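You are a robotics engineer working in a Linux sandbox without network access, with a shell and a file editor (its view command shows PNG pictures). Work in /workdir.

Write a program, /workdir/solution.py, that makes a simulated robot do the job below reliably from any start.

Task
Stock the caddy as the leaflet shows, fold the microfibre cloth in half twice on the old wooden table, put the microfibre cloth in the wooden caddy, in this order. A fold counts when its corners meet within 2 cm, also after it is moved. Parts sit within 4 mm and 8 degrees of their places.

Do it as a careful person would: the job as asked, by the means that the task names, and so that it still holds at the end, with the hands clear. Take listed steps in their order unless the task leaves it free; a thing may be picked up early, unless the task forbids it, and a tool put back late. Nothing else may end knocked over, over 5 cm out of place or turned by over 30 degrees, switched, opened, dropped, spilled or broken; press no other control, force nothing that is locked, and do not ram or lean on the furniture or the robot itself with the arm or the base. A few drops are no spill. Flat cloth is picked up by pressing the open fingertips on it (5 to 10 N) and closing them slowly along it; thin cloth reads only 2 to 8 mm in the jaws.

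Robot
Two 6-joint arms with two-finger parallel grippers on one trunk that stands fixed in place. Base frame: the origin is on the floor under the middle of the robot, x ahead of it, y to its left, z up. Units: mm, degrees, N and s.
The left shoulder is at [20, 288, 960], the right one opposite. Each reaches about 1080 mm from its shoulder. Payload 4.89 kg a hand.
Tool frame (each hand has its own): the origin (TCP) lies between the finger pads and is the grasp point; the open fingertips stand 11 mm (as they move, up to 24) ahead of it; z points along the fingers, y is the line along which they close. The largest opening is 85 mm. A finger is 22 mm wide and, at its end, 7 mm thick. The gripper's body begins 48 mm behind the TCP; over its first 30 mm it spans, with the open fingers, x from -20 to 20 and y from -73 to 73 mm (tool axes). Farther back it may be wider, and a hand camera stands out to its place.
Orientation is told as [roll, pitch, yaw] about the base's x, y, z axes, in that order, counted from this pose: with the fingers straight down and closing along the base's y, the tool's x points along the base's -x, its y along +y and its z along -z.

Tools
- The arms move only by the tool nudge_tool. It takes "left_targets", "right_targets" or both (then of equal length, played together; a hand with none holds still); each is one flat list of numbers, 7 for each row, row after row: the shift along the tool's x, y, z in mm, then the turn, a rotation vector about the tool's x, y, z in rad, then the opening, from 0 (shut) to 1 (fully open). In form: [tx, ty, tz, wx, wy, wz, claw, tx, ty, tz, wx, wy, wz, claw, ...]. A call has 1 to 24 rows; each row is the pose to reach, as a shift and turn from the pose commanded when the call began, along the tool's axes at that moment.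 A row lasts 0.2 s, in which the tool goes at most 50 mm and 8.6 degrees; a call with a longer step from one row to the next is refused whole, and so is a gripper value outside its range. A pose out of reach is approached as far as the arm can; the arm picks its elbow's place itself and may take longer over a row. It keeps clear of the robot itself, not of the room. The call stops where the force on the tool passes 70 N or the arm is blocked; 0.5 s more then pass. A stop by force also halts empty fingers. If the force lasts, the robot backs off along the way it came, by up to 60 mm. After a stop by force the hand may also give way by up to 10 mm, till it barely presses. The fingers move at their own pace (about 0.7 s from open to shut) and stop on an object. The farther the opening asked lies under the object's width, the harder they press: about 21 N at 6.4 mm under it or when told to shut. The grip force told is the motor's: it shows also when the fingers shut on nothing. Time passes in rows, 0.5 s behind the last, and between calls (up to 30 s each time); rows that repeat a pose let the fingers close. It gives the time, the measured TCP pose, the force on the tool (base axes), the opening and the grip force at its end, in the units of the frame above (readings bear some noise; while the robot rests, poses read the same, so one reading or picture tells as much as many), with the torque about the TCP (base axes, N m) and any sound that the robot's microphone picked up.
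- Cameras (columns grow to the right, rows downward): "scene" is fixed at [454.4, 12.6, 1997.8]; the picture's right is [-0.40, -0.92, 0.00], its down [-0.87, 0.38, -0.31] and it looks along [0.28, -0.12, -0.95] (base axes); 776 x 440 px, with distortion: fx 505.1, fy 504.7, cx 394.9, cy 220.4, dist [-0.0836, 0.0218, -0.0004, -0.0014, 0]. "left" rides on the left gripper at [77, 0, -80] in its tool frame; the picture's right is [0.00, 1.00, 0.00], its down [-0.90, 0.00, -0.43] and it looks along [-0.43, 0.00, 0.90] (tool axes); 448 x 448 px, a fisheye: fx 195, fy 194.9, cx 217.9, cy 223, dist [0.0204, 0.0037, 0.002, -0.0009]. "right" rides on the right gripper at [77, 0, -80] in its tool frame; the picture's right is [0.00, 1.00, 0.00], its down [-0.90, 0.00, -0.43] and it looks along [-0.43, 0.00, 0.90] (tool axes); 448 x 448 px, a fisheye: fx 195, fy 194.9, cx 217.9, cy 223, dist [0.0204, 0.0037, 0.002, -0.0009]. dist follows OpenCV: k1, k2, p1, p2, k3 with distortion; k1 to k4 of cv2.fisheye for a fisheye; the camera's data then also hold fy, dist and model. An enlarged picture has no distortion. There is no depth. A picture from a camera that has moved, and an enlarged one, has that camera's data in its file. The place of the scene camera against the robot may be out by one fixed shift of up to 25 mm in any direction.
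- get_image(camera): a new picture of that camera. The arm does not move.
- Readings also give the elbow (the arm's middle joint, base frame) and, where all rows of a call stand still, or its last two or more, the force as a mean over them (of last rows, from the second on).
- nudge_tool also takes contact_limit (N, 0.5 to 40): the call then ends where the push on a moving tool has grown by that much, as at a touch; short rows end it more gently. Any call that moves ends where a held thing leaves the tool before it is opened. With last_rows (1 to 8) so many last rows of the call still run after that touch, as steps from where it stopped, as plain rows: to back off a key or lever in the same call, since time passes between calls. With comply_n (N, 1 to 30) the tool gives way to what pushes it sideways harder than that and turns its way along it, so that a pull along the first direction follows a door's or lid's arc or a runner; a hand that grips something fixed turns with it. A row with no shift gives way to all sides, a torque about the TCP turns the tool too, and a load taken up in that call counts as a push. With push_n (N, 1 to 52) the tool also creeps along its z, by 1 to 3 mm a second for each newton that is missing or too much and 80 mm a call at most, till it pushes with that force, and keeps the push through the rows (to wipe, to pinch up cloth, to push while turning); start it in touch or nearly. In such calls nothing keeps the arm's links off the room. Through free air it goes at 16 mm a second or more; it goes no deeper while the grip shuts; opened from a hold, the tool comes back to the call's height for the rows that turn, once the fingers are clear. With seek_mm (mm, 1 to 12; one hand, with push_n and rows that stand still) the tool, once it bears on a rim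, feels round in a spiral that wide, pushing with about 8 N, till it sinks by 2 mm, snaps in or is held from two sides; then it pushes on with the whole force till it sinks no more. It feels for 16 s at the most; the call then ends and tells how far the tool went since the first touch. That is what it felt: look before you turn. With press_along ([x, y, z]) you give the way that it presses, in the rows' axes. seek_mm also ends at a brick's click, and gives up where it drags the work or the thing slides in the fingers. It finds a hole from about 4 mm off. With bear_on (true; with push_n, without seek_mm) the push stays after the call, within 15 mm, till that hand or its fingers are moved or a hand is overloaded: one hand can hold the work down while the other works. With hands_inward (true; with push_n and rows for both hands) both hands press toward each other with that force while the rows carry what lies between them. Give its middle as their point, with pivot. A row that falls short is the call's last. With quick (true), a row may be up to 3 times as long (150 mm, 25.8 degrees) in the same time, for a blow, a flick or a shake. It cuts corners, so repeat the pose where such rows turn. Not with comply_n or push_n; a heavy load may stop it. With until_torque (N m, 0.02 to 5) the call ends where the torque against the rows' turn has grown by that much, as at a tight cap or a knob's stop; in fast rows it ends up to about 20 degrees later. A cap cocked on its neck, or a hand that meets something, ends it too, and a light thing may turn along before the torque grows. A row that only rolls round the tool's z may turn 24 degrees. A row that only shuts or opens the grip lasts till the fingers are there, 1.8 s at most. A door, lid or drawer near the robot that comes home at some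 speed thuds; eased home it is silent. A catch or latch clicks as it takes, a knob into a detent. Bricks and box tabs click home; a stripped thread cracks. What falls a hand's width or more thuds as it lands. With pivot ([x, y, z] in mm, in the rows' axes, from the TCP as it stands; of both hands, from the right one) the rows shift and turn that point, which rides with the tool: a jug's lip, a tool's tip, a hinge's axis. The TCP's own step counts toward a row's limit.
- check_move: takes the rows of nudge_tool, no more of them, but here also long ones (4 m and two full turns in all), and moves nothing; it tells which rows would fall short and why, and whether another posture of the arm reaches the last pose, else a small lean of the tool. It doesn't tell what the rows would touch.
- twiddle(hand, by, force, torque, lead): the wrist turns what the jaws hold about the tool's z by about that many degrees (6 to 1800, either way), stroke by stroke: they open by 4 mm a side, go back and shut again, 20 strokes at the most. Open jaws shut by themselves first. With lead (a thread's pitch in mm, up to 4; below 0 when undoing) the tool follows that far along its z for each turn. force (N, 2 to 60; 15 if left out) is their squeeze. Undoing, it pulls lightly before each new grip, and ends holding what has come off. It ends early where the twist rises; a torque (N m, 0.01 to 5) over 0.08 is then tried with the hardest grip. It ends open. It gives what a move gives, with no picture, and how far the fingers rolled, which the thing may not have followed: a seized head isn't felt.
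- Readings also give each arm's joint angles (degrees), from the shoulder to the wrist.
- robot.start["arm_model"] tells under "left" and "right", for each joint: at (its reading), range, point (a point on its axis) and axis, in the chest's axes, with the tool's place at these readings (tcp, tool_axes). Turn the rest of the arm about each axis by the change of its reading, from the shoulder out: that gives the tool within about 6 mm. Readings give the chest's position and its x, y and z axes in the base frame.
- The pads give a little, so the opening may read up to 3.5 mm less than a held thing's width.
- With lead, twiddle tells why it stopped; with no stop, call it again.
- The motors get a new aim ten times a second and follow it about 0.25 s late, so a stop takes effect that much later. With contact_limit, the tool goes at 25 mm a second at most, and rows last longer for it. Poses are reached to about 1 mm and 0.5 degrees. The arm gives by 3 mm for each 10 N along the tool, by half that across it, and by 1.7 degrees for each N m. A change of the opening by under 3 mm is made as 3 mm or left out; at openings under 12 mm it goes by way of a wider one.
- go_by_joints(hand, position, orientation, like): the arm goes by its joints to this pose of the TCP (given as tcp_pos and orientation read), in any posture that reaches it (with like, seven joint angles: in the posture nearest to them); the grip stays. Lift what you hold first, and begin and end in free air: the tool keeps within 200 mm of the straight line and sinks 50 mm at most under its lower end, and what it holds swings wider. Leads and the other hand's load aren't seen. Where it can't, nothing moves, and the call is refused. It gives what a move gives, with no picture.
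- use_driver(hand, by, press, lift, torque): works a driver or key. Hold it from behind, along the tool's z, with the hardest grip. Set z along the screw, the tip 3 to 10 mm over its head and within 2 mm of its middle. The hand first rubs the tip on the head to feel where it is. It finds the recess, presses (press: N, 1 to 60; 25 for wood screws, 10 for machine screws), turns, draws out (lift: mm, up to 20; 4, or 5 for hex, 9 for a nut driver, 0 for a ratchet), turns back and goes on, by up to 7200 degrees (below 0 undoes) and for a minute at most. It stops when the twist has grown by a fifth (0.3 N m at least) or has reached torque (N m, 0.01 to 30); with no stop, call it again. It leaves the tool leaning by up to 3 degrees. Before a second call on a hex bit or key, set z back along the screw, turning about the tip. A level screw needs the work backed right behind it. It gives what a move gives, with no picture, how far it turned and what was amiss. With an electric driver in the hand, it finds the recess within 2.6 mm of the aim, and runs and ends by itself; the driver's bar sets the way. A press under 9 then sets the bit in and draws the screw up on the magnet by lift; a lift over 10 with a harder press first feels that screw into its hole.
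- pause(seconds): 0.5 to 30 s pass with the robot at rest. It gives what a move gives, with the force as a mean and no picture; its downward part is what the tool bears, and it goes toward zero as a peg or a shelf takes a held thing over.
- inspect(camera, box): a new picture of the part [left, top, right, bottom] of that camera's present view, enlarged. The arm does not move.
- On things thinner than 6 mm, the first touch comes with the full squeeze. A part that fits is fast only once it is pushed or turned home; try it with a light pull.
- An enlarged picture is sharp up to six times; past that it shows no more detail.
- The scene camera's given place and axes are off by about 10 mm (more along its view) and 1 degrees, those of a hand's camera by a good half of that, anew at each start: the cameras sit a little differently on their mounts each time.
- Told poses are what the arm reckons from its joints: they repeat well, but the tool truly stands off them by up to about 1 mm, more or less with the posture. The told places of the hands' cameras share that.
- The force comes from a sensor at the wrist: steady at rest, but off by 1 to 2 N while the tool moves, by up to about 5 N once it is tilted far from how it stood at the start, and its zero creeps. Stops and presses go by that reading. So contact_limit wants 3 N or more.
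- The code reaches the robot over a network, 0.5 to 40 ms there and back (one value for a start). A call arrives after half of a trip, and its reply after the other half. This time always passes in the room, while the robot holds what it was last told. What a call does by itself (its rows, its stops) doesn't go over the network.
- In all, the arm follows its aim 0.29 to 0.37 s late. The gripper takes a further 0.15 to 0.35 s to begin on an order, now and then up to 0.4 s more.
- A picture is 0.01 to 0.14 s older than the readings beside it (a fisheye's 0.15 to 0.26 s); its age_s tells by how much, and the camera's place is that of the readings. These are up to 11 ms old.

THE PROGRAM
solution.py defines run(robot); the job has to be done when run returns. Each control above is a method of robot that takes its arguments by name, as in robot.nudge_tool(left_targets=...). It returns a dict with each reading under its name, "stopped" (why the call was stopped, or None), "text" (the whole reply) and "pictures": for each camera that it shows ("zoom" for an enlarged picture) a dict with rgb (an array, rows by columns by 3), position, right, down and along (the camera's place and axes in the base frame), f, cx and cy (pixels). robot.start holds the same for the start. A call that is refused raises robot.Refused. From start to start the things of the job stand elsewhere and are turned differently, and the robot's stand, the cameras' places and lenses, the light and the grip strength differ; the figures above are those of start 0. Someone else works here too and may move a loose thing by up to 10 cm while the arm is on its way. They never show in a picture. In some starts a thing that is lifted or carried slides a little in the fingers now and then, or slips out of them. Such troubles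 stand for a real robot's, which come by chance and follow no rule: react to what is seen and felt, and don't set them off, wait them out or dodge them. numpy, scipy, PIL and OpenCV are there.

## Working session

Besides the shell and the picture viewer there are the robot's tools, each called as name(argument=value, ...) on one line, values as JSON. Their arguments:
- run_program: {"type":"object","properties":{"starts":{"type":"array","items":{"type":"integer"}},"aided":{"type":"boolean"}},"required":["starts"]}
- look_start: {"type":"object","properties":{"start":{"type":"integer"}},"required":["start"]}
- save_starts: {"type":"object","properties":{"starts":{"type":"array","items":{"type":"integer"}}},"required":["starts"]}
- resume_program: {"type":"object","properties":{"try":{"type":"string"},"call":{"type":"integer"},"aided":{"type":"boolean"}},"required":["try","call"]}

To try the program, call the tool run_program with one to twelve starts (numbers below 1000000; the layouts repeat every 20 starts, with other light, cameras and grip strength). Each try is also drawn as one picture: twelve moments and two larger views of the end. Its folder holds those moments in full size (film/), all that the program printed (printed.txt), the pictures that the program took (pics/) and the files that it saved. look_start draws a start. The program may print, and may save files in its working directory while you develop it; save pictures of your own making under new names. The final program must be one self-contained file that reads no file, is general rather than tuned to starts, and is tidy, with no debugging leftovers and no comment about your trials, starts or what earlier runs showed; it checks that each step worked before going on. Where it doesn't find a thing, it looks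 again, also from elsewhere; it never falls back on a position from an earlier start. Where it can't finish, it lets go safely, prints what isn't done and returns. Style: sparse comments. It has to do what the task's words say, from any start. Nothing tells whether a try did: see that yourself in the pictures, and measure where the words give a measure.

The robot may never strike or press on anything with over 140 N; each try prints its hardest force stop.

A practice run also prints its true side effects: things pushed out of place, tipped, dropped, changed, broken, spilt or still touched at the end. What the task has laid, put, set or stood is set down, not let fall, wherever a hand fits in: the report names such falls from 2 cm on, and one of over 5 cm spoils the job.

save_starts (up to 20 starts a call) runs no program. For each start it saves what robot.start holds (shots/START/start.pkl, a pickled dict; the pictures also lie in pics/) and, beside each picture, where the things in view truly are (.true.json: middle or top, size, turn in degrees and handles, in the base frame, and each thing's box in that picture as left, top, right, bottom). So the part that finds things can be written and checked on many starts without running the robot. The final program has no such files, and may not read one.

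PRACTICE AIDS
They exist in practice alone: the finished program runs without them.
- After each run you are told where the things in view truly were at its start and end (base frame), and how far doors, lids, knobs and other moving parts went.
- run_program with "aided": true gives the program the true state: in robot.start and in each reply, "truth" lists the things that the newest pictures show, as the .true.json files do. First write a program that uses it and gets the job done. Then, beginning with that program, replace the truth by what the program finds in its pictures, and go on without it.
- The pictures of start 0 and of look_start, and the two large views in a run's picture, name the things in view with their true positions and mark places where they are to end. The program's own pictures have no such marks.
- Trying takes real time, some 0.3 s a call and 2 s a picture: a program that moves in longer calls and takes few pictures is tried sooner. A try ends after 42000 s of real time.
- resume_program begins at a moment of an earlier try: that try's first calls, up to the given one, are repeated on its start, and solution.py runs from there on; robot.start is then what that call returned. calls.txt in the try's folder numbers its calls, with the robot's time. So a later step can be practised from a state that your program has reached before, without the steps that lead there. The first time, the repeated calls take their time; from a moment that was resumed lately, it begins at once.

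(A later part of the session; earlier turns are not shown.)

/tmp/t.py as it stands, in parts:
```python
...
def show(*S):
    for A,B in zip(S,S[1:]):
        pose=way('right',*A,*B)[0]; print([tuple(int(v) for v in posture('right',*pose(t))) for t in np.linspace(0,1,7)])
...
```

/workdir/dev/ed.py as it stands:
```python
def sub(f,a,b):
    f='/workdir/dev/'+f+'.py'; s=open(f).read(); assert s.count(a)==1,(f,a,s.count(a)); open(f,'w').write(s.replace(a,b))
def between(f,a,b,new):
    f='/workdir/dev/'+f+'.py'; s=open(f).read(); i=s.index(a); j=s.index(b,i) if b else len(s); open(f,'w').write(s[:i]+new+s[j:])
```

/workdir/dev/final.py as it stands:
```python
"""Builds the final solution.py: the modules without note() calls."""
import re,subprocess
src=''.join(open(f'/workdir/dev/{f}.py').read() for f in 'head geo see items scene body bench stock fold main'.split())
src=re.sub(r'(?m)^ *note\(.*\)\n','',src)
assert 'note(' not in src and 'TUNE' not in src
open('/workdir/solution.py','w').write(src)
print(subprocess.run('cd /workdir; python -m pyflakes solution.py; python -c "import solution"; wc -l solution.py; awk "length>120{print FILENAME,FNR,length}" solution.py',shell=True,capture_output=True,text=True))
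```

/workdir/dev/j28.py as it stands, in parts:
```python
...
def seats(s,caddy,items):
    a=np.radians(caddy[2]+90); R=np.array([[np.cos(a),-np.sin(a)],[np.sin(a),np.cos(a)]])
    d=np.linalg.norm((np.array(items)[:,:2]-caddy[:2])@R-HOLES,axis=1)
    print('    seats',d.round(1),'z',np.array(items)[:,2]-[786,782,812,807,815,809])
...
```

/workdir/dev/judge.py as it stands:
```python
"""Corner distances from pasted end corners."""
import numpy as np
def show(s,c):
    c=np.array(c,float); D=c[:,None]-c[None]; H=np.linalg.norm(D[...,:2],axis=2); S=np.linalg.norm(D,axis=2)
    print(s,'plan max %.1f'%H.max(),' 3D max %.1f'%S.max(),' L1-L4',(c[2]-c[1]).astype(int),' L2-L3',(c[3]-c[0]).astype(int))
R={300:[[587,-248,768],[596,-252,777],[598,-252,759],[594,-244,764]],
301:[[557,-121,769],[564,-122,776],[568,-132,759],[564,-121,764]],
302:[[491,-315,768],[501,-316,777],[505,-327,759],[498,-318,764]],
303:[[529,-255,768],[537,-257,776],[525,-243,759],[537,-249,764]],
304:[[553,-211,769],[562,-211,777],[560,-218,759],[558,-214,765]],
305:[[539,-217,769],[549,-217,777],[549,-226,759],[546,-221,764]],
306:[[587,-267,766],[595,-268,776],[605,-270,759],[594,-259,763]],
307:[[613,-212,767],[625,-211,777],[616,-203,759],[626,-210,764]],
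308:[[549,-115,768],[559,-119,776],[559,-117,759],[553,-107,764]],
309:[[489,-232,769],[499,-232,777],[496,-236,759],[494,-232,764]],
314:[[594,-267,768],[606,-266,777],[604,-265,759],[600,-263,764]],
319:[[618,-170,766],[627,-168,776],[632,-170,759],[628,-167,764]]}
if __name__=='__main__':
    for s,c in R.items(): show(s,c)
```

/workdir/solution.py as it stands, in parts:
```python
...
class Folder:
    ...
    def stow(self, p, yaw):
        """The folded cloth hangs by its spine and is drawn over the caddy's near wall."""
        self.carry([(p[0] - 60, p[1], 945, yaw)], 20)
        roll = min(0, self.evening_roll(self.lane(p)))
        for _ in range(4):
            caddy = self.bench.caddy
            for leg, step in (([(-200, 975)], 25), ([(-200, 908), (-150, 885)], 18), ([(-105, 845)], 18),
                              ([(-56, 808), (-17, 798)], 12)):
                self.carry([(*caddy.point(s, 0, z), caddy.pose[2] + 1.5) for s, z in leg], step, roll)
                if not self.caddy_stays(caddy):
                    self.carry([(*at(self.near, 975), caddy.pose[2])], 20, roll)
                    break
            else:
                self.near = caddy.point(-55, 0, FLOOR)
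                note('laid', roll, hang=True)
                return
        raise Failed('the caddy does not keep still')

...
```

```bash
cd /workdir && python - <<'E'
exec(open('dev/ed.py').read())
sub('fold','''            for leg, step in (([(-200, 975)], 25), ([(-200, 908), (-150, 885)], 18), ([(-105, 845)], 18),
                              ([(-56, 808), (-17, 798)], 12)):''','''            for leg, step in (([(-225, 975)], 25), ([(-225, 910), (-200, 908), (-150, 885)], 18),
                              ([(-105, 845)], 18), ([(-56, 808), (-17, 798)], 12)):''')
E
python dev/final.py && python dev/lint.py; cp solution.py bak/solution_060.py; diff bak/solution_053.py solution.py; awk 'length>120' solution.py | wc -l; wc -l solution.py
```

```text
CompletedProcess(args='cd /workdir; python -m pyflakes solution.py; python -c "import solution"; wc -l solution.py; awk "length>120{print FILENAME,FNR,length}" solution.py', returncode=0, stdout='1591 solution.py\n', stderr='
python3.13: No module named pyflakes\n')
unused def run
1523c1523
<         """The hanging halves are drawn over the table's edge, which keeps them taut."""
---
>         """The hanging halves are lowered well clear of the table's edge, then drawn over it, which keeps them taut."""
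1527c1527
<         self.carry([(x - 24, y, 945, 0)], 20, roll)
---
>         self.carry([(x - 62, y, 945, 0), (x - 62, y, 865, 0)], 20, roll)
1542,1543c1542,1543
<             for leg, step in (([(-200, 975)], 25), ([(-200, 908), (-150, 885)], 18), ([(-105, 845)], 18),
<                               ([(-56, 808), (-17, 798)], 12)):
---
>             for leg, step in (([(-225, 975)], 25), ([(-225, 910), (-200, 908), (-150, 885)], 18),
>                               ([(-105, 845)], 18), ([(-56, 808), (-17, 798)], 12)):
0
1591 solution.py
```

run_program(starts=[500,501,502,503,504,505,506,507,508,509,514,519])

```text
start 500: the program ran to its end; ended at 457 s after 214 calls; force stops 0; side effects: none; picture: runs/060_start500/film.png
truly, at the start (base frame, mm): wooden caddy middle [730.0, -178.0, 765.0], turned -90.0 degrees; orange screw jar middle [574.0, -337.0, 780.0], turned 13.0 degrees; green grease tub middle [591.0, -418.0, 776.0], turned -176.0 degrees; blue cleaner can middle [662.0, -322.0, 806.0], turned -71.0 degrees; yellow oil bottle middle [955.0, -360.0, 801.0], turned -166.0 degrees; small black torch middle [817.0, -436.0, 809.0], turned 41.0 degrees; red round brush middle [727.0, -393.0, 803.0], turned -77.0 degrees; microfibre cloth middle [700.0, 125.0, 753.0], its own corners [[553.0, 310.0, 754.0], [519.0, -11.0, 753.0], [839.0, -53.0, 754.0], [874.0, 269.0, 753.0]], 100% lying open; old wooden table top [890.0, 150.0, 750.0], turned -90.0 degrees; wooden caddy top [676.0, -177.0, 756.0], turned -90.0 degrees
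truly, at the end (base frame, mm): wooden caddy middle [730.0, -178.0, 765.0], turned -90.0 degrees; orange screw jar middle [850.0, -238.0, 786.0], turned 12.0 degrees; green grease tub middle [853.0, -121.0, 782.0], turned -176.0 degrees; blue cleaner can middle [806.0, -180.0, 812.0], turned -78.0 degrees; yellow oil bottle middle [799.0, -256.0, 807.0], turned -174.0 degrees; small black torch middle [867.0, -178.0, 815.0], turned 41.0 degrees; red round brush middle [800.0, -102.0, 809.0], turned -144.0 degrees; microfibre cloth middle [674.0, -172.0, 768.0], its own corners [[587.0, -252.0, 766.0], [600.0, -257.0, 776.0], [605.0, -253.0, 759.0], [598.0, -246.0, 763.0]], 27% lying open; old wooden table top [890.0, 150.0, 750.0], turned -90.0 degrees; wooden caddy top [676.0, -177.0, 756.0], turned -90.0 degrees; vice jaw middle [490.0, 630.0, 820.0], slid to 0.0 (shut 0.0, open 80.0); vice screw bar middle [415.0, 630.0, 796.0], turned to 0.0 degrees (shut 0.0, open 200.0)
truly, parts that move: vice jaw slides from 0 (shut) to 80 (open) mm: 0 at the start, 0 to 0 on the way, 0 at the end; vice screw bar turns from 0 (shut) to 200 (open) degrees: 0 at the start, 0 to 0 on the way, 0 at the end
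Done: the caddy is stocked, and the cloth lies in it, folded twice.

start 501: the program ran to its end; ended at 432 s after 203 calls; force stops 0; side effects: none; picture: runs/060_start501/film.png
truly, at the start (base frame, mm): wooden caddy middle [698.0, -45.0, 765.0], turned -90.0 degrees; orange screw jar middle [534.0, -260.0, 780.0], turned -48.0 degrees; green grease tub middle [734.0, -195.0, 776.0], turned 138.0 degrees; blue cleaner can middle [920.0, -193.0, 806.0], turned 117.0 degrees; yellow oil bottle middle [842.0, -247.0, 801.0], turned -49.0 degrees; small black torch middle [916.0, -115.0, 809.0], turned 91.0 degrees; red round brush middle [605.0, -225.0, 803.0], turned -70.0 degrees; microfibre cloth middle [760.0, 253.0, 753.0], its own corners [[575.0, 400.0, 754.0], [613.0, 79.0, 753.0], [934.0, 111.0, 754.0], [896.0, 432.0, 753.0]], 100% lying open; old wooden table top [890.0, 300.0, 750.0], turned -90.0 degrees; wooden caddy top [643.0, -45.0, 756.0], turned -90.0 degrees; tumbler middle [800.0, 650.0, 796.0], turned -90.0 degrees; leaflet middle [1098.0, 178.0, 883.0], turned -100.0 degrees
truly, at the end (base frame, mm): wooden caddy middle [698.0, -45.0, 765.0], turned -90.0 degrees; orange screw jar middle [818.0, -102.0, 786.0], turned -49.0 degrees; green grease tub middle [820.0, 12.0, 782.0], turned 138.0 degrees; blue cleaner can middle [774.0, -46.0, 812.0], turned 132.0 degrees; yellow oil bottle middle [766.0, -120.0, 807.0], turned -87.0 degrees; small black torch middle [835.0, -44.0, 815.0], turned 84.0 degrees; red round brush middle [767.0, 32.0, 809.0], turned -138.0 degrees; microfibre cloth middle [647.0, -39.0, 768.0], its own corners [[562.0, -119.0, 765.0], [574.0, -124.0, 776.0], [578.0, -122.0, 759.0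], [573.0, -116.0, 764.0]], 27% lying open; old wooden table top [890.0, 300.0, 750.0], turned -90.0 degrees; wooden caddy top [643.0, -45.0, 756.0], turned -90.0 degrees; vice jaw middle [490.0, 780.0, 820.0], slid to 0.0 (shut 0.0, open 80.0)
truly, parts that move: vice jaw slides from 0 (shut) to 80 (open) mm: 0 at the start, 0 to 0 on the way, 0 at the end; vice screw bar turns from 0 (shut) to 200 (open) degrees: 0 at the start, 0 to 0 on the way, 0 at the end
Done: the caddy is stocked, and the cloth lies in it, folded twice.

start 502: the program ran to its end; ended at 453 s after 210 calls; force stops 0; side effects: none; picture: runs/060_start502/film.png
truly, at the start (base frame, mm): wooden caddy middle [631.0, -246.0, 765.0], turned -91.0 degrees; orange screw jar middle [488.0, -464.0, 780.0], turned 3.0 degrees; green grease tub middle [612.0, -403.0, 776.0], turned -90.0 degrees; blue cleaner can middle [855.0, -442.0, 806.0], turned 109.0 degrees; yellow oil bottle middle [487.0, -388.0, 801.0], turned 18.0 degrees; small black torch middle [702.0, -410.0, 809.0], turned 39.0 degrees; red round brush middle [553.0, -385.0, 803.0], turned -89.0 degrees; microfibre cloth middle [661.0, 97.0, 753.0], its own corners [[479.0, 248.0, 754.0], [510.0, -73.0, 753.0], [832.0, -49.0, 754.0], [801.0, 273.0, 753.0]], 100% lying open; old wooden table top [840.0, 100.0, 750.0], turned -90.0 degrees; wooden caddy top [576.0, -245.0, 756.0], turned -91.0 degrees
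truly, at the end (base frame, mm): wooden caddy middle [629.0, -245.0, 765.0], turned -91.0 degrees; orange screw jar middle [747.0, -305.0, 786.0], turned -4.0 degrees; green grease tub middle [753.0, -190.0, 782.0], turned -90.0 degrees; blue cleaner can middle [705.0, -248.0, 812.0], turned 109.0 degrees; yellow oil bottle middle [696.0, -323.0, 807.0], turned -88.0 degrees; small black torch middle [766.0, -247.0, 815.0], turned 39.0 degrees; red round brush middle [699.0, -170.0, 809.0], turned -180.0 degrees; microfibre cloth middle [577.0, -236.0, 768.0], its own corners [[491.0, -313.0, 769.0], [503.0, -319.0, 777.0], [498.0, -315.0, 759.0], [495.0, -305.0, 764.0]], 27% lying open; old wooden table top [840.0, 100.0, 750.0], turned -90.0 degrees; wooden caddy top [575.0, -244.0, 756.0], turned -91.0 degrees; vice jaw middle [440.0, 580.0, 820.0], slid to 0.0 (shut 0.0, open 80.0); vice screw bar middle [365.0, 580.0, 796.0], turned to 0.0 degrees (shut 0.0, open 200.0); leaflet middle [1005.0, -156.0, 883.0], turned -101.0 degrees; tumbler middle [750.0, 450.0, 796.0], turned -90.0 degrees
truly, parts that move: vice jaw slides from 0 (shut) to 80 (open) mm: 0 at the start, 0 to 0 on the way, 0 at the end; vice screw bar turns from 0 (shut) to 200 (open) degrees: 0 at the start, 0 to 0 on the way, 0 at the end
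Done: the caddy is stocked, and the cloth lies in it, folded twice.

start 503: the program ran to its end; ended at 489 s after 227 calls; force stops 0; side effects: none; picture: runs/060_start503/film.png
truly, at the start (base frame, mm): wooden caddy middle [668.0, -184.0, 765.0], turned -92.0 degrees; orange screw jar middle [842.0, -378.0, 780.0], turned -126.0 degrees; green grease tub middle [531.0, -407.0, 776.0], turned -71.0 degrees; blue cleaner can middle [654.0, -363.0, 806.0], turned -85.0 degrees; yellow oil bottle middle [725.0, -339.0, 801.0], turned 103.0 degrees; small black torch middle [462.0, -405.0, 809.0], turned -10.0 degrees; red round brush middle [686.0, -415.0, 803.0], turned -128.0 degrees; microfibre cloth middle [697.0, 112.0, 753.0], its own corners [[503.0, 248.0, 754.0], [561.0, -70.0, 753.0], [879.0, -19.0, 754.0], [822.0, 299.0, 753.0]], 100% lying open; old wooden table top [840.0, 150.0, 750.0], turned -90.0 degrees; wooden caddy top [614.0, -182.0, 756.0], turned -92.0 degrees
truly, at the end (base frame, mm): wooden caddy middle [668.0, -185.0, 765.0], turned -93.0 degrees; orange screw jar middle [785.0, -248.0, 786.0], turned -126.0 degrees; green grease tub middle [792.0, -133.0, 782.0], turned -71.0 degrees; blue cleaner can middle [743.0, -189.0, 812.0], turned -81.0 degrees; yellow oil bottle middle [732.0, -264.0, 807.0], turned -8.0 degrees; small black torch middle [805.0, -191.0, 815.0], turned -15.0 degrees; red round brush middle [739.0, -112.0, 809.0], turned -121.0 degrees; microfibre cloth middle [614.0, -175.0, 768.0], its own corners [[528.0, -254.0, 768.0], [539.0, -256.0, 777.0], [537.0, -251.0, 759.0], [533.0, -247.0, 764.0]], 27% lying open; old wooden table top [840.0, 150.0, 750.0], turned -90.0 degrees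; wooden caddy top [613.0, -182.0, 756.0], turned -93.0 degrees; vice jaw middle [440.0, 630.0, 820.0], slid to 0.0 (shut 0.0, open 80.0); vice screw bar middle [365.0, 630.0, 796.0], turned to 0.0 degrees (shut 0.0, open 200.0); leaflet middle [1000.0, -1.0, 883.0], turned -100.0 degrees; tumbler middle [750.0, 500.0, 796.0], turned -90.0 degrees
truly, parts that move: vice jaw slides from 0 (shut) to 80 (open) mm: 0 at the start, 0 to 0 on the way, 0 at the end; vice screw bar turns from 0 (shut) to 200 (open) degrees: 0 at the start, 0 to 0 on the way, 0 at the end
Done: the caddy is stocked, and the cloth lies in it, folded twice.

start 504: the program ran to its end; ended at 442 s after 209 calls; force stops 0; side effects: none; picture: runs/060_start504/film.png
truly, at the start (base frame, mm): wooden caddy middle [690.0, -135.0, 765.0], turned -87.0 degrees; orange screw jar middle [495.0, -327.0, 780.0], turned 145.0 degrees; green grease tub middle [587.0, -296.0, 776.0], turned -70.0 degrees; blue cleaner can middle [974.0, -210.0, 806.0], turned -67.0 degrees; yellow oil bottle middle [783.0, -374.0, 801.0], turned -39.0 degrees; small black torch middle [868.0, -293.0, 809.0], turned 1.0 degrees; red round brush middle [705.0, -288.0, 803.0], turned -92.0 degrees; microfibre cloth middle [668.0, 205.0, 753.0], its own corners [[465.0, 327.0, 754.0], [546.0, 14.0, 753.0], [860.0, 88.0, 754.0], [779.0, 401.0, 753.0]], 100% lying open; old wooden table top [840.0, 200.0, 750.0], turned -90.0 degrees; wooden caddy top [636.0, -138.0, 756.0], turned -87.0 degrees
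truly, at the end (base frame, mm): wooden caddy middle [690.0, -135.0, 765.0], turned -87.0 degrees; orange screw jar middle [813.0, -187.0, 786.0], turned 145.0 degrees; green grease tub middle [809.0, -72.0, 782.0], turned -71.0 degrees; blue cleaner can middle [766.0, -132.0, 812.0], turned -60.0 degrees; yellow oil bottle middle [763.0, -208.0, 807.0], turned -77.0 degrees; small black torch middle [827.0, -127.0, 815.0], turned 1.0 degrees; red round brush middle [756.0, -56.0, 809.0], turned -167.0 degrees; microfibre cloth middle [643.0, -124.0, 768.0], its own corners [[561.0, -211.0, 766.0], [573.0, -210.0, 776.0], [577.0, -205.0, 759.0], [570.0, -204.0, 763.0]], 27% lying open; old wooden table top [840.0, 200.0, 750.0], turned -90.0 degrees; wooden caddy top [636.0, -138.0, 756.0], turned -87.0 degrees; vice jaw middle [440.0, 680.0, 820.0], slid to 0.0 (shut 0.0, open 80.0); vice screw bar middle [365.0, 680.0, 796.0], turned to 0.0 degrees (shut 0.0, open 200.0); tumbler middle [750.0, 550.0, 796.0], turned -90.0 degrees
truly, parts that move: vice jaw slides from 0 (shut) to 80 (open) mm: 0 at the start, 0 to 0 on the way, 0 at the end; vice screw bar turns from 0 (shut) to 200 (open) degrees: 0 at the start, 0 to 0 on the way, 0 at the end
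Done: the caddy is stocked, and the cloth lies in it, folded twice.

start 505: the program ran to its end; ended at 455 s after 213 calls; force stops 0; side effects: none; picture: runs/060_start505/film.png
truly, at the start (base frame, mm): wooden caddy middle [678.0, -143.0, 765.0], turned -90.0 degrees; orange screw jar middle [522.0, -328.0, 780.0], turned 2.0 degrees; green grease tub middle [644.0, -310.0, 776.0], turned -93.0 degrees; blue cleaner can middle [912.0, -333.0, 806.0], turned 153.0 degrees; yellow oil bottle middle [834.0, -379.0, 801.0], turned -28.0 degrees; small black torch middle [756.0, -325.0, 809.0], turned -168.0 degrees; red round brush middle [729.0, -375.0, 803.0], turned -81.0 degrees; microfibre cloth middle [680.0, 223.0, 753.0], its own corners [[509.0, 386.0, 754.0], [518.0, 63.0, 753.0], [841.0, 66.0, 754.0], [832.0, 389.0, 753.0]], 100% lying open; old wooden table top [840.0, 200.0, 750.0], turned -90.0 degrees; wooden caddy top [624.0, -143.0, 756.0], turned -90.0 degrees
truly, at the end (base frame, mm): wooden caddy middle [678.0, -143.0, 765.0], turned -90.0 degrees; orange screw jar middle [799.0, -201.0, 786.0], turned 5.0 degrees; green grease tub middle [800.0, -85.0, 782.0], turned -92.0 degrees; blue cleaner can middle [754.0, -144.0, 812.0], turned 146.0 degrees; yellow oil bottle middle [748.0, -220.0, 807.0], turned 2.0 degrees; small black torch middle [815.0, -142.0, 815.0], turned -168.0 degrees; red round brush middle [747.0, -67.0, 809.0], turned -157.0 degrees; microfibre cloth middle [624.0, -140.0, 768.0], its own corners [[539.0, -220.0, 767.0], [551.0, -221.0, 777.0], [551.0, -218.0, 759.0], [551.0, -219.0, 765.0]], 26% lying open; old wooden table top [840.0, 200.0, 750.0], turned -90.0 degrees; wooden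 caddy top [624.0, -143.0, 756.0], turned -90.0 degrees; vice jaw middle [440.0, 680.0, 820.0], slid to 0.0 (shut 0.0, open 80.0); vice screw bar middle [365.0, 680.0, 796.0], turned to 0.0 degrees (shut 0.0, open 200.0); tumbler middle [750.0, 550.0, 796.0], turned -90.0 degrees
truly, parts that move: vice jaw slides from 0 (shut) to 80 (open) mm: 0 at the start, 0 to 0 on the way, 0 at the end; vice screw bar turns from 0 (shut) to 200 (open) degrees: 0 at the start, 0 to 0 on the way, 0 at the end
Done: the caddy is stocked, and the cloth lies in it, folded twice.

start 506: the program ran to its end; ended at 443 s after 211 calls; force stops 0; side effects: none; picture: runs/060_start506/film.png
truly, at the start (base frame, mm): wooden caddy middle [722.0, -184.0, 765.0], turned -87.0 degrees; orange screw jar middle [534.0, -348.0, 780.0], turned 60.0 degrees; green grease tub middle [743.0, -342.0, 776.0], turned -72.0 degrees; blue cleaner can middle [561.0, -428.0, 806.0], turned -101.0 degrees; yellow oil bottle middle [938.0, -328.0, 801.0], turned 58.0 degrees; small black torch middle [796.0, -416.0, 809.0], turned -5.0 degrees; red round brush middle [677.0, -394.0, 803.0], turned -95.0 degrees; microfibre cloth middle [721.0, 116.0, 753.0], its own corners [[570.0, 298.0, 754.0], [543.0, -24.0, 753.0], [863.0, -59.0, 754.0], [892.0, 263.0, 753.0]], 100% lying open; old wooden table top [890.0, 150.0, 750.0], turned -90.0 degrees; wooden caddy top [668.0, -186.0, 756.0], turned -87.0 degrees
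truly, at the end (base frame, mm): wooden caddy middle [722.0, -184.0, 765.0], turned -87.0 degrees; orange screw jar middle [846.0, -235.0, 786.0], turned 59.0 degrees; green grease tub middle [841.0, -120.0, 782.0], turned -72.0 degrees; blue cleaner can middle [798.0, -179.0, 812.0], turned -101.0 degrees; yellow oil bottle middle [794.0, -257.0, 807.0], turned 96.0 degrees; small black torch middle [859.0, -176.0, 815.0], turned -5.0 degrees; red round brush middle [787.0, -104.0, 809.0], turned -163.0 degrees; microfibre cloth middle [667.0, -180.0, 768.0], its own corners [[585.0, -263.0, 768.0], [595.0, -266.0, 777.0], [597.0, -264.0, 759.0], [590.0, -255.0, 764.0]], 27% lying open; old wooden table top [890.0, 150.0, 750.0], turned -90.0 degrees; wooden caddy top [668.0, -186.0, 756.0], turned -87.0 degrees; vice jaw middle [490.0, 630.0, 820.0], slid to 0.0 (shut 0.0, open 80.0); vice screw bar middle [415.0, 630.0, 796.0], turned to 0.0 degrees (shut 0.0, open 200.0); leaflet middle [1054.0, -38.0, 883.0], turned -92.0 degrees
truly, parts that move: vice jaw slides from 0 (shut) to 80 (open) mm: 0 at the start, 0 to 0 on the way, 0 at the end; vice screw bar turns from 0 (shut) to 200 (open) degrees: 0 at the start, 0 to 0 on the way, 0 at the end
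Done: the caddy is stocked, and the cloth lies in it, folded twice.

start 507: the program ran to its end; ended at 456 s after 209 calls; force stops 0; side effects: none; picture: runs/060_start507/film.png
truly, at the start (base frame, mm): wooden caddy middle [748.0, -131.0, 765.0], turned -89.0 degrees; orange screw jar middle [688.0, -296.0, 780.0], turned 10.0 degrees; green grease tub middle [828.0, -351.0, 776.0], turned 2.0 degrees; blue cleaner can middle [762.0, -304.0, 806.0], turned -98.0 degrees; yellow oil bottle middle [910.0, -368.0, 801.0], turned -10.0 degrees; small black torch middle [855.0, -276.0, 809.0], turned -133.0 degrees; red round brush middle [769.0, -367.0, 803.0], turned -93.0 degrees; microfibre cloth middle [753.0, 187.0, 753.0], its own corners [[569.0, 336.0, 754.0], [604.0, 15.0, 753.0], [926.0, 43.0, 754.0], [891.0, 365.0, 753.0]], 100% lying open; old wooden table top [940.0, 200.0, 750.0], turned -90.0 degrees; wooden caddy top [694.0, -132.0, 756.0], turned -89.0 degrees
truly, at the end (base frame, mm): wooden caddy middle [748.0, -131.0, 765.0], turned -89.0 degrees; orange screw jar middle [870.0, -186.0, 786.0], turned 26.0 degrees; green grease tub middle [869.0, -71.0, 782.0], turned 27.0 degrees; blue cleaner can middle [824.0, -129.0, 812.0], turned -113.0 degrees; yellow oil bottle middle [820.0, -205.0, 807.0], turned 5.0 degrees; small black torch middle [885.0, -127.0, 815.0], turned -34.0 degrees; red round brush middle [815.0, -54.0, 809.0], turned -121.0 degrees; microfibre cloth middle [696.0, -120.0, 768.0], its own corners [[611.0, -200.0, 769.0], [625.0, -203.0, 777.0], [618.0, -197.0, 759.0], [615.0, -195.0, 764.0]], 27% lying open; old wooden table top [940.0, 200.0, 750.0], turned -90.0 degrees; wooden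 caddy top [694.0, -132.0, 756.0], turned -89.0 degrees; vice jaw middle [540.0, 680.0, 820.0], slid to 0.0 (shut 0.0, open 80.0); vice screw bar middle [465.0, 680.0, 796.0], turned to 0.0 degrees (shut 0.0, open 200.0); leaflet middle [1087.0, -85.0, 883.0], turned -97.0 degrees
truly, parts that move: vice jaw slides from 0 (shut) to 80 (open) mm: 0 at the start, 0 to 0 on the way, 0 at the end; vice screw bar turns from 0 (shut) to 200 (open) degrees: 0 at the start, 0 to 0 on the way, 0 at the end
Done: the caddy is stocked, and the cloth lies in it, folded twice.

start 508: the program ran to its end; ended at 491 s after 223 calls; force stops 0; side effects: none; picture: runs/060_start508/film.png
truly, at the start (base frame, mm): wooden caddy middle [687.0, -43.0, 765.0], turned -90.0 degrees; orange screw jar middle [584.0, -208.0, 780.0], turned 5.0 degrees; green grease tub middle [775.0, -261.0, 776.0], turned -66.0 degrees; blue cleaner can middle [899.0, -132.0, 806.0], turned -12.0 degrees; yellow oil bottle middle [995.0, -226.0, 801.0], turned -85.0 degrees; small black torch middle [900.0, -206.0, 809.0], turned -12.0 degrees; red round brush middle [700.0, -234.0, 803.0], turned -113.0 degrees; microfibre cloth middle [721.0, 296.0, 753.0], its own corners [[572.0, 480.0, 754.0], [540.0, 158.0, 753.0], [860.0, 119.0, 754.0], [893.0, 441.0, 753.0]], 100% lying open; old wooden table top [890.0, 300.0, 750.0], turned -90.0 degrees; wooden caddy top [633.0, -42.0, 756.0], turned -90.0 degrees
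truly, at the end (base frame, mm): wooden caddy middle [687.0, -43.0, 765.0], turned -90.0 degrees; orange screw jar middle [807.0, -101.0, 786.0], turned 6.0 degrees; green grease tub middle [810.0, 15.0, 782.0], turned -66.0 degrees; blue cleaner can middle [764.0, -43.0, 812.0], turned -12.0 degrees; yellow oil bottle middle [756.0, -119.0, 807.0], turned -82.0 degrees; small black torch middle [824.0, -42.0, 815.0], turned -13.0 degrees; red round brush middle [757.0, 32.0, 809.0], turned -172.0 degrees; microfibre cloth middle [637.0, -35.0, 768.0], its own corners [[549.0, -111.0, 768.0], [560.0, -113.0, 777.0], [564.0, -117.0, 759.0], [555.0, -109.0, 763.0]], 27% lying open; old wooden table top [890.0, 300.0, 750.0], turned -90.0 degrees; wooden caddy top [633.0, -42.0, 756.0], turned -90.0 degrees; vice jaw middle [490.0, 780.0, 820.0], slid to 0.0 (shut 0.0, open 80.0); vice screw bar middle [415.0, 780.0, 796.0], turned to 0.0 degrees (shut 0.0, open 200.0)
truly, parts that move: vice jaw slides from 0 (shut) to 80 (open) mm: 0 at the start, 0 to 0 on the way, 0 at the end; vice screw bar turns from 0 (shut) to 200 (open) degrees: 0 at the start, 0 to 0 on the way, 0 at the end
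Done: the caddy is stocked, and the cloth lies in it, folded twice.

start 509: the program ran to its end; ended at 459 s after 214 calls; force stops 0; side effects: none; picture: runs/060_start509/film.png
truly, at the start (base frame, mm): wooden caddy middle [632.0, -157.0, 765.0], turned -90.0 degrees; orange screw jar middle [569.0, -312.0, 780.0], turned -98.0 degrees; green grease tub middle [712.0, -386.0, 776.0], turned 70.0 degrees; blue cleaner can middle [868.0, -179.0, 806.0], turned 130.0 degrees; yellow oil bottle middle [847.0, -265.0, 801.0], turned -93.0 degrees; small black torch middle [488.0, -312.0, 809.0], turned 94.0 degrees; red round brush middle [657.0, -316.0, 803.0], turned -118.0 degrees; microfibre cloth middle [659.0, 183.0, 753.0], its own corners [[518.0, 373.0, 754.0], [473.0, 52.0, 753.0], [792.0, 1.0, 754.0], [837.0, 322.0, 753.0]], 100% lying open; old wooden table top [840.0, 200.0, 750.0], turned -90.0 degrees; wooden caddy top [578.0, -157.0, 756.0], turned -90.0 degrees
truly, at the end (base frame, mm): wooden caddy middle [632.0, -157.0, 765.0], turned -90.0 degrees; orange screw jar middle [752.0, -217.0, 786.0], turned -98.0 degrees; green grease tub middle [754.0, -101.0, 782.0], turned 69.0 degrees; blue cleaner can middle [709.0, -159.0, 812.0], turned 130.0 degrees; yellow oil bottle middle [701.0, -234.0, 807.0], turned -153.0 degrees; small black torch middle [771.0, -158.0, 815.0], turned 94.0 degrees; red round brush middle [701.0, -82.0, 809.0], turned 160.0 degrees; microfibre cloth middle [580.0, -153.0, 768.0], its own corners [[492.0, -233.0, 766.0], [504.0, -232.0, 777.0], [508.0, -230.0, 759.0], [501.0, -230.0, 764.0]], 26% lying open; old wooden table top [840.0, 200.0, 750.0], turned -90.0 degrees; wooden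 caddy top [578.0, -157.0, 756.0], turned -90.0 degrees; vice jaw middle [440.0, 680.0, 820.0], slid to 0.0 (shut 0.0, open 80.0); vice screw bar middle [365.0, 680.0, 796.0], turned to 0.0 degrees (shut 0.0, open 200.0); tumbler middle [750.0, 550.0, 796.0], turned -90.0 degrees
truly, parts that move: vice jaw slides from 0 (shut) to 80 (open) mm: 0 at the start, 0 to 0 on the way, 0 at the end; vice screw bar turns from 0 (shut) to 200 (open) degrees: 0 at the start, 0 to 0 on the way, 0 at the end
Done: the caddy is stocked, and the cloth lies in it, folded twice.

start 514: the program ran to its end; ended at 464 s after 205 calls; force stops 0; side effects: none; picture: runs/060_start514/film.png
truly, at the start (base frame, mm): wooden caddy middle [731.0, -183.0, 765.0], turned -88.0 degrees; orange screw jar middle [677.0, -357.0, 780.0], turned 96.0 degrees; green grease tub middle [588.0, -339.0, 776.0], turned -100.0 degrees; blue cleaner can middle [584.0, -440.0, 806.0], turned -61.0 degrees; yellow oil bottle middle [835.0, -401.0, 801.0], turned -178.0 degrees; small black torch middle [1026.0, -310.0, 809.0], turned 103.0 degrees; red round brush middle [744.0, -370.0, 803.0], turned -79.0 degrees; microfibre cloth middle [796.0, 116.0, 753.0], its own corners [[600.0, 249.0, 754.0], [663.0, -68.0, 753.0], [981.0, -12.0, 754.0], [918.0, 305.0, 753.0]], 100% lying open; old wooden table top [940.0, 150.0, 750.0], turned -90.0 degrees; wooden caddy top [677.0, -185.0, 756.0], turned -88.0 degrees
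truly, at the end (base frame, mm): wooden caddy middle [731.0, -183.0, 765.0], turned -87.0 degrees; orange screw jar middle [853.0, -234.0, 786.0], turned 96.0 degrees; green grease tub middle [849.0, -118.0, 782.0], turned -100.0 degrees; blue cleaner can middle [807.0, -178.0, 812.0], turned -60.0 degrees; yellow oil bottle middle [803.0, -255.0, 807.0], turned 175.0 degrees; small black torch middle [868.0, -176.0, 815.0], turned 179.0 degrees; red round brush middle [796.0, -103.0, 809.0], turned 138.0 degrees; microfibre cloth middle [676.0, -182.0, 768.0], its own corners [[596.0, -265.0, 768.0], [607.0, -270.0, 777.0], [607.0, -266.0, 759.0], [603.0, -259.0, 764.0]], 27% lying open; old wooden table top [940.0, 150.0, 750.0], turned -90.0 degrees; wooden caddy top [677.0, -185.0, 756.0], turned -87.0 degrees; vice jaw middle [540.0, 630.0, 820.0], slid to 0.0 (shut 0.0, open 80.0); vice screw bar middle [465.0, 630.0, 796.0], turned to 0.0 degrees (shut 0.0, open 200.0)
truly, parts that move: vice jaw slides from 0 (shut) to 80 (open) mm: 0 at the start, 0 to 0 on the way, 0 at the end; vice screw bar turns from 0 (shut) to 200 (open) degrees: 0 at the start, 0 to 0 on the way, 0 at the end
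Done: the caddy is stocked, and the cloth lies in it, folded twice.

start 519: the program ran to its end; ended at 455 s after 215 calls; force stops 0; side effects: none; picture: runs/060_start519/film.png
truly, at the start (base frame, mm): wooden caddy middle [762.0, -96.0, 765.0], turned -91.0 degrees; orange screw jar middle [629.0, -278.0, 780.0], turned -50.0 degrees; green grease tub middle [830.0, -306.0, 776.0], turned -79.0 degrees; blue cleaner can middle [987.0, -277.0, 806.0], turned 95.0 degrees; yellow oil bottle middle [896.0, -319.0, 801.0], turned -89.0 degrees; small black torch middle [913.0, -247.0, 809.0], turned -14.0 degrees; red round brush middle [756.0, -322.0, 803.0], turned -90.0 degrees; microfibre cloth middle [772.0, 272.0, 753.0], its own corners [[642.0, 469.0, 754.0], [579.0, 152.0, 753.0], [895.0, 83.0, 754.0], [958.0, 400.0, 753.0]], 100% lying open; old wooden table top [940.0, 250.0, 750.0], turned -90.0 degrees; wooden caddy top [707.0, -95.0, 756.0], turned -91.0 degrees
truly, at the end (base frame, mm): wooden caddy middle [762.0, -96.0, 765.0], turned -91.0 degrees; orange screw jar middle [880.0, -155.0, 786.0], turned -64.0 degrees; green grease tub middle [886.0, -40.0, 782.0], turned -79.0 degrees; blue cleaner can middle [838.0, -99.0, 812.0], turned 96.0 degrees; yellow oil bottle middle [828.0, -174.0, 807.0], turned -172.0 degrees; small black torch middle [899.0, -98.0, 815.0], turned -30.0 degrees; red round brush middle [833.0, -20.0, 809.0], turned -157.0 degrees; microfibre cloth middle [708.0, -93.0, 768.0], its own corners [[618.0, -171.0, 767.0], [630.0, -171.0, 777.0], [632.0, -167.0, 759.0], [627.0, -167.0, 764.0]], 27% lying open; old wooden table top [940.0, 250.0, 750.0], turned -90.0 degrees; wooden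 caddy top [707.0, -95.0, 756.0], turned -91.0 degrees; vice jaw middle [540.0, 730.0, 820.0], slid to 0.0 (shut 0.0, open 80.0); vice screw bar middle [465.0, 730.0, 796.0], turned to 0.0 degrees (shut 0.0, open 200.0); leaflet middle [1104.0, 36.0, 883.0], turned -76.0 degrees
truly, parts that move: vice jaw slides from 0 (shut) to 80 (open) mm: 0 at the start, 0 to 0 on the way, 0 at the end; vice screw bar turns from 0 (shut) to 200 (open) degrees: 0 at the start, 0 to 0 on the way, 0 at the end
Done: the caddy is stocked, and the cloth lies in it, folded twice.
```

```bash
cd /workdir && cmp solution.py bak/solution_060.py && echo same && cat dev/j28.py | head -12 && cat > dev/j60.py <<'E'
import numpy as np
exec(open('/workdir/dev/j28.py').read().split("\nR={")[0])
R={500:([730,-178,-90],[[850,-238,786],[853,-121,782],[806,-180,812],[799,-256,807],[867,-178,815],[800,-102,809]],[[587,-252,766],[600,-257,776],[605,-253,759],[598,-246,763]]),
501:([698,-45,-90],[[818,-102,786],[820,12,782],[774,-46,812],[766,-120,807],[835,-44,815],[767,32,809]],[[562,-119,765],[574,-124,776],[578,-122,759],[573,-116,764]]),
502:([629,-245,-91],[[747,-305,786],[753,-190,782],[705,-248,812],[696,-323,807],[766,-247,815],[699,-170,809]],[[491,-313,769],[503,-319,777],[498,-315,759],[495,-305,764]]),
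503:([668,-185,-93],[[785,-248,786],[792,-133,782],[743,-189,812],[732,-264,807],[805,-191,815],[739,-112,809]],[[528,-254,768],[539,-256,777],[537,-251,759],[533,-247,764]]),
504:([690,-135,-87],[[813,-187,786],[809,-72,782],[766,-132,812],[763,-208,807],[827,-127,815],[756,-56,809]],[[561,-211,766],[573,-210,776],[577,-205,759],[570,-204,763]]),
505:([678,-143,-90],[[799,-201,786],[800,-85,782],[754,-144,812],[748,-220,807],[815,-142,815],[747,-67,809]],[[539,-220,767],[551,-221,777],[551,-218,759],[551,-219,765]]),
506:([722,-184,-87],[[846,-235,786],[841,-120,782],[798,-179,812],[794,-257,807],[859,-176,815],[787,-104,809]],[[585,-263,768],[595,-266,777],[597,-264,759],[590,-255,764]]),
507:([748,-131,-89],[[870,-186,786],[869,-71,782],[824,-129,812],[820,-205,807],[885,-127,815],[815,-54,809]],[[611,-200,769],[625,-203,777],[618,-197,759],[615,-195,764]]),
508:([687,-43,-90],[[807,-101,786],[810,15,782],[764,-43,812],[756,-119,807],[824,-42,815],[757,32,809]],[[549,-111,768],[560,-113,777],[564,-117,759],[555,-109,763]]),
509:([632,-157,-90],[[752,-217,786],[754,-101,782],[709,-159,812],[701,-234,807],[771,-158,815],[701,-82,809]],[[492,-233,766],[504,-232,777],[508,-230,759],[501,-230,764]]),
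514:([731,-183,-87],[[853,-234,786],[849,-118,782],[807,-178,812],[803,-255,807],[868,-176,815],[796,-103,809]],[[596,-265,768],[607,-270,777],[607,-266,759],[603,-259,764]]),
519:([762,-96,-91],[[880,-155,786],[886,-40,782],[838,-99,812],[828,-174,807],[899,-98,815],[833,-20,809]],[[618,-171,767],[630,-171,777],[632,-167,759],[627,-167,764]])}
if __name__=='__main__':
    for s,(c,i,k) in R.items(): show(s,k); seats(s,np.array(c,float),i)
E
python dev/j60.py
```

```text
same
import numpy as np
exec(open('/workdir/dev/judge.py').read().split("R={")[0])
HOLES=np.array([(120,-58),(122,58),(76,0),(69,-76),(138,1),(69,76)],float)
def seats(s,caddy,items):
    a=np.radians(caddy[2]+90); R=np.array([[np.cos(a),-np.sin(a)],[np.sin(a),np.cos(a)]])
    d=np.linalg.norm((np.array(items)[:,:2]-caddy[:2])@R-HOLES,axis=1)
    print('    seats',d.round(1),'z',np.array(items)[:,2]-[786,782,812,807,815,809])
R={320:([730,-178,-90],[[850,-238,786],[853,-122,782],[806,-179,812],[799,-255,807],[868,-179,815],[800,-102,809]],[[592,-253,766],[601,-252,776],[610,-254,759],[599,-246,762]]),
321:([698,-45,-90],[[818,-103,786],[821,12,782],[775,-45,812],[767,-121,807],[835,-45,815],[767,32,809]],[[556,-119,767],[565,-117,777],[571,-126,759],[566,-120,764]]),
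322:([630,-246,-91],[[749,-308,786],[753,-192,782],[706,-248,812],[698,-324,807],[767,-248,815],[700,-172,809]],[[495,-320,769],[508,-319,777],[504,-324,759],[503,-325,765]]),
323:([668,-184,-93],[[785,-247,786],[791,-133,782],[743,-188,812],[732,-264,807],[805,-190,815],[739,-111,809]],[[523,-257,769],[535,-256,777],[530,-260,759],[530,-260,765]]),
330:([647,-142,-94],[[763,-206,786],[772,-91,782],[722,-146,812],[711,-221,807],[784,-150,815],[720,-70,809]],[[502,-206,769],[513,-210,777],[508,-213,759],[508,-209,765]]),
500 plan max 18.0  3D max 19.3  L1-L4 [  5   4 -17]  L2-L3 [11  6 -3]
    seats [2.  1.4 2.  2.  1.4 1. ] z [0 0 0 0 0 0]
501 plan max 16.3  3D max 17.6  L1-L4 [  4   2 -17]  L2-L3 [11  3 -1]
    seats [1.  1.  1.  1.4 1.  1. ] z [0 0 0 0 0 0]
502 plan max 16.1  3D max 20.7  L1-L4 [ -5   4 -18]  L2-L3 [ 4  8 -5]
    seats [1.  1.3 1.7 1.  1.2 0.4] z [0 0 0 0 0 0]
503 plan max 11.2  3D max 18.8  L1-L4 [ -2   5 -18]  L2-L3 [ 5  7 -4]
    seats [1.2 1.  0.9 1.1 0.9 2. ] z [0 0 0 0 0 0]
504 plan max 17.1  3D max 18.5  L1-L4 [  4   5 -17]  L2-L3 [ 9  7 -3]
    seats [0.4 1.3 1.  0.7 0.8 1.2] z [0 0 0 0 0 0]
505 plan max 12.2  3D max 18.2  L1-L4 [  0   3 -18]  L2-L3 [12  1 -2]
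    seats [1.  0.  1.  1.4 1.  0. ] z [0 0 0 0 0 0]
506 plan max 12.1  3D max 18.2  L1-L4 [  2   2 -18]  L2-L3 [ 5  8 -4]
    seats [1.3 0.4 1.  1.1 0.8 0.5] z [0 0 0 0 0 0]
507 plan max 14.3  3D max 20.2  L1-L4 [ -7   6 -18]  L2-L3 [ 4  5 -5]
    seats [1.3 0.1 0.7 1.9 1.1 0.7] z [0 0 0 0 0 0]
508 plan max 16.2  3D max 18.9  L1-L4 [  4  -4 -18]  L2-L3 [ 6  2 -5]
    seats [0.  1.  1.  0.  1.  1.4] z [0 0 0 0 0 0]
509 plan max 16.3  3D max 18.5  L1-L4 [  4   2 -18]  L2-L3 [ 9  3 -2]
    seats [2.  2.  2.2 1.  2.2 1. ] z [0 0 0 0 0 0]
514 plan max 12.1  3D max 18.4  L1-L4 [  0   4 -18]  L2-L3 [ 7  6 -4]
    seats [1.1 1.1 1.  0.9 1.4 0.5] z [0 0 0 0 0 0]
519 plan max 14.6  3D max 18.5  L1-L4 [  2   4 -18]  L2-L3 [ 9  4 -3]
    seats [1.5 1.  1.7 1.8 1.2 1.4] z [0 0 0 0 0 0]
```

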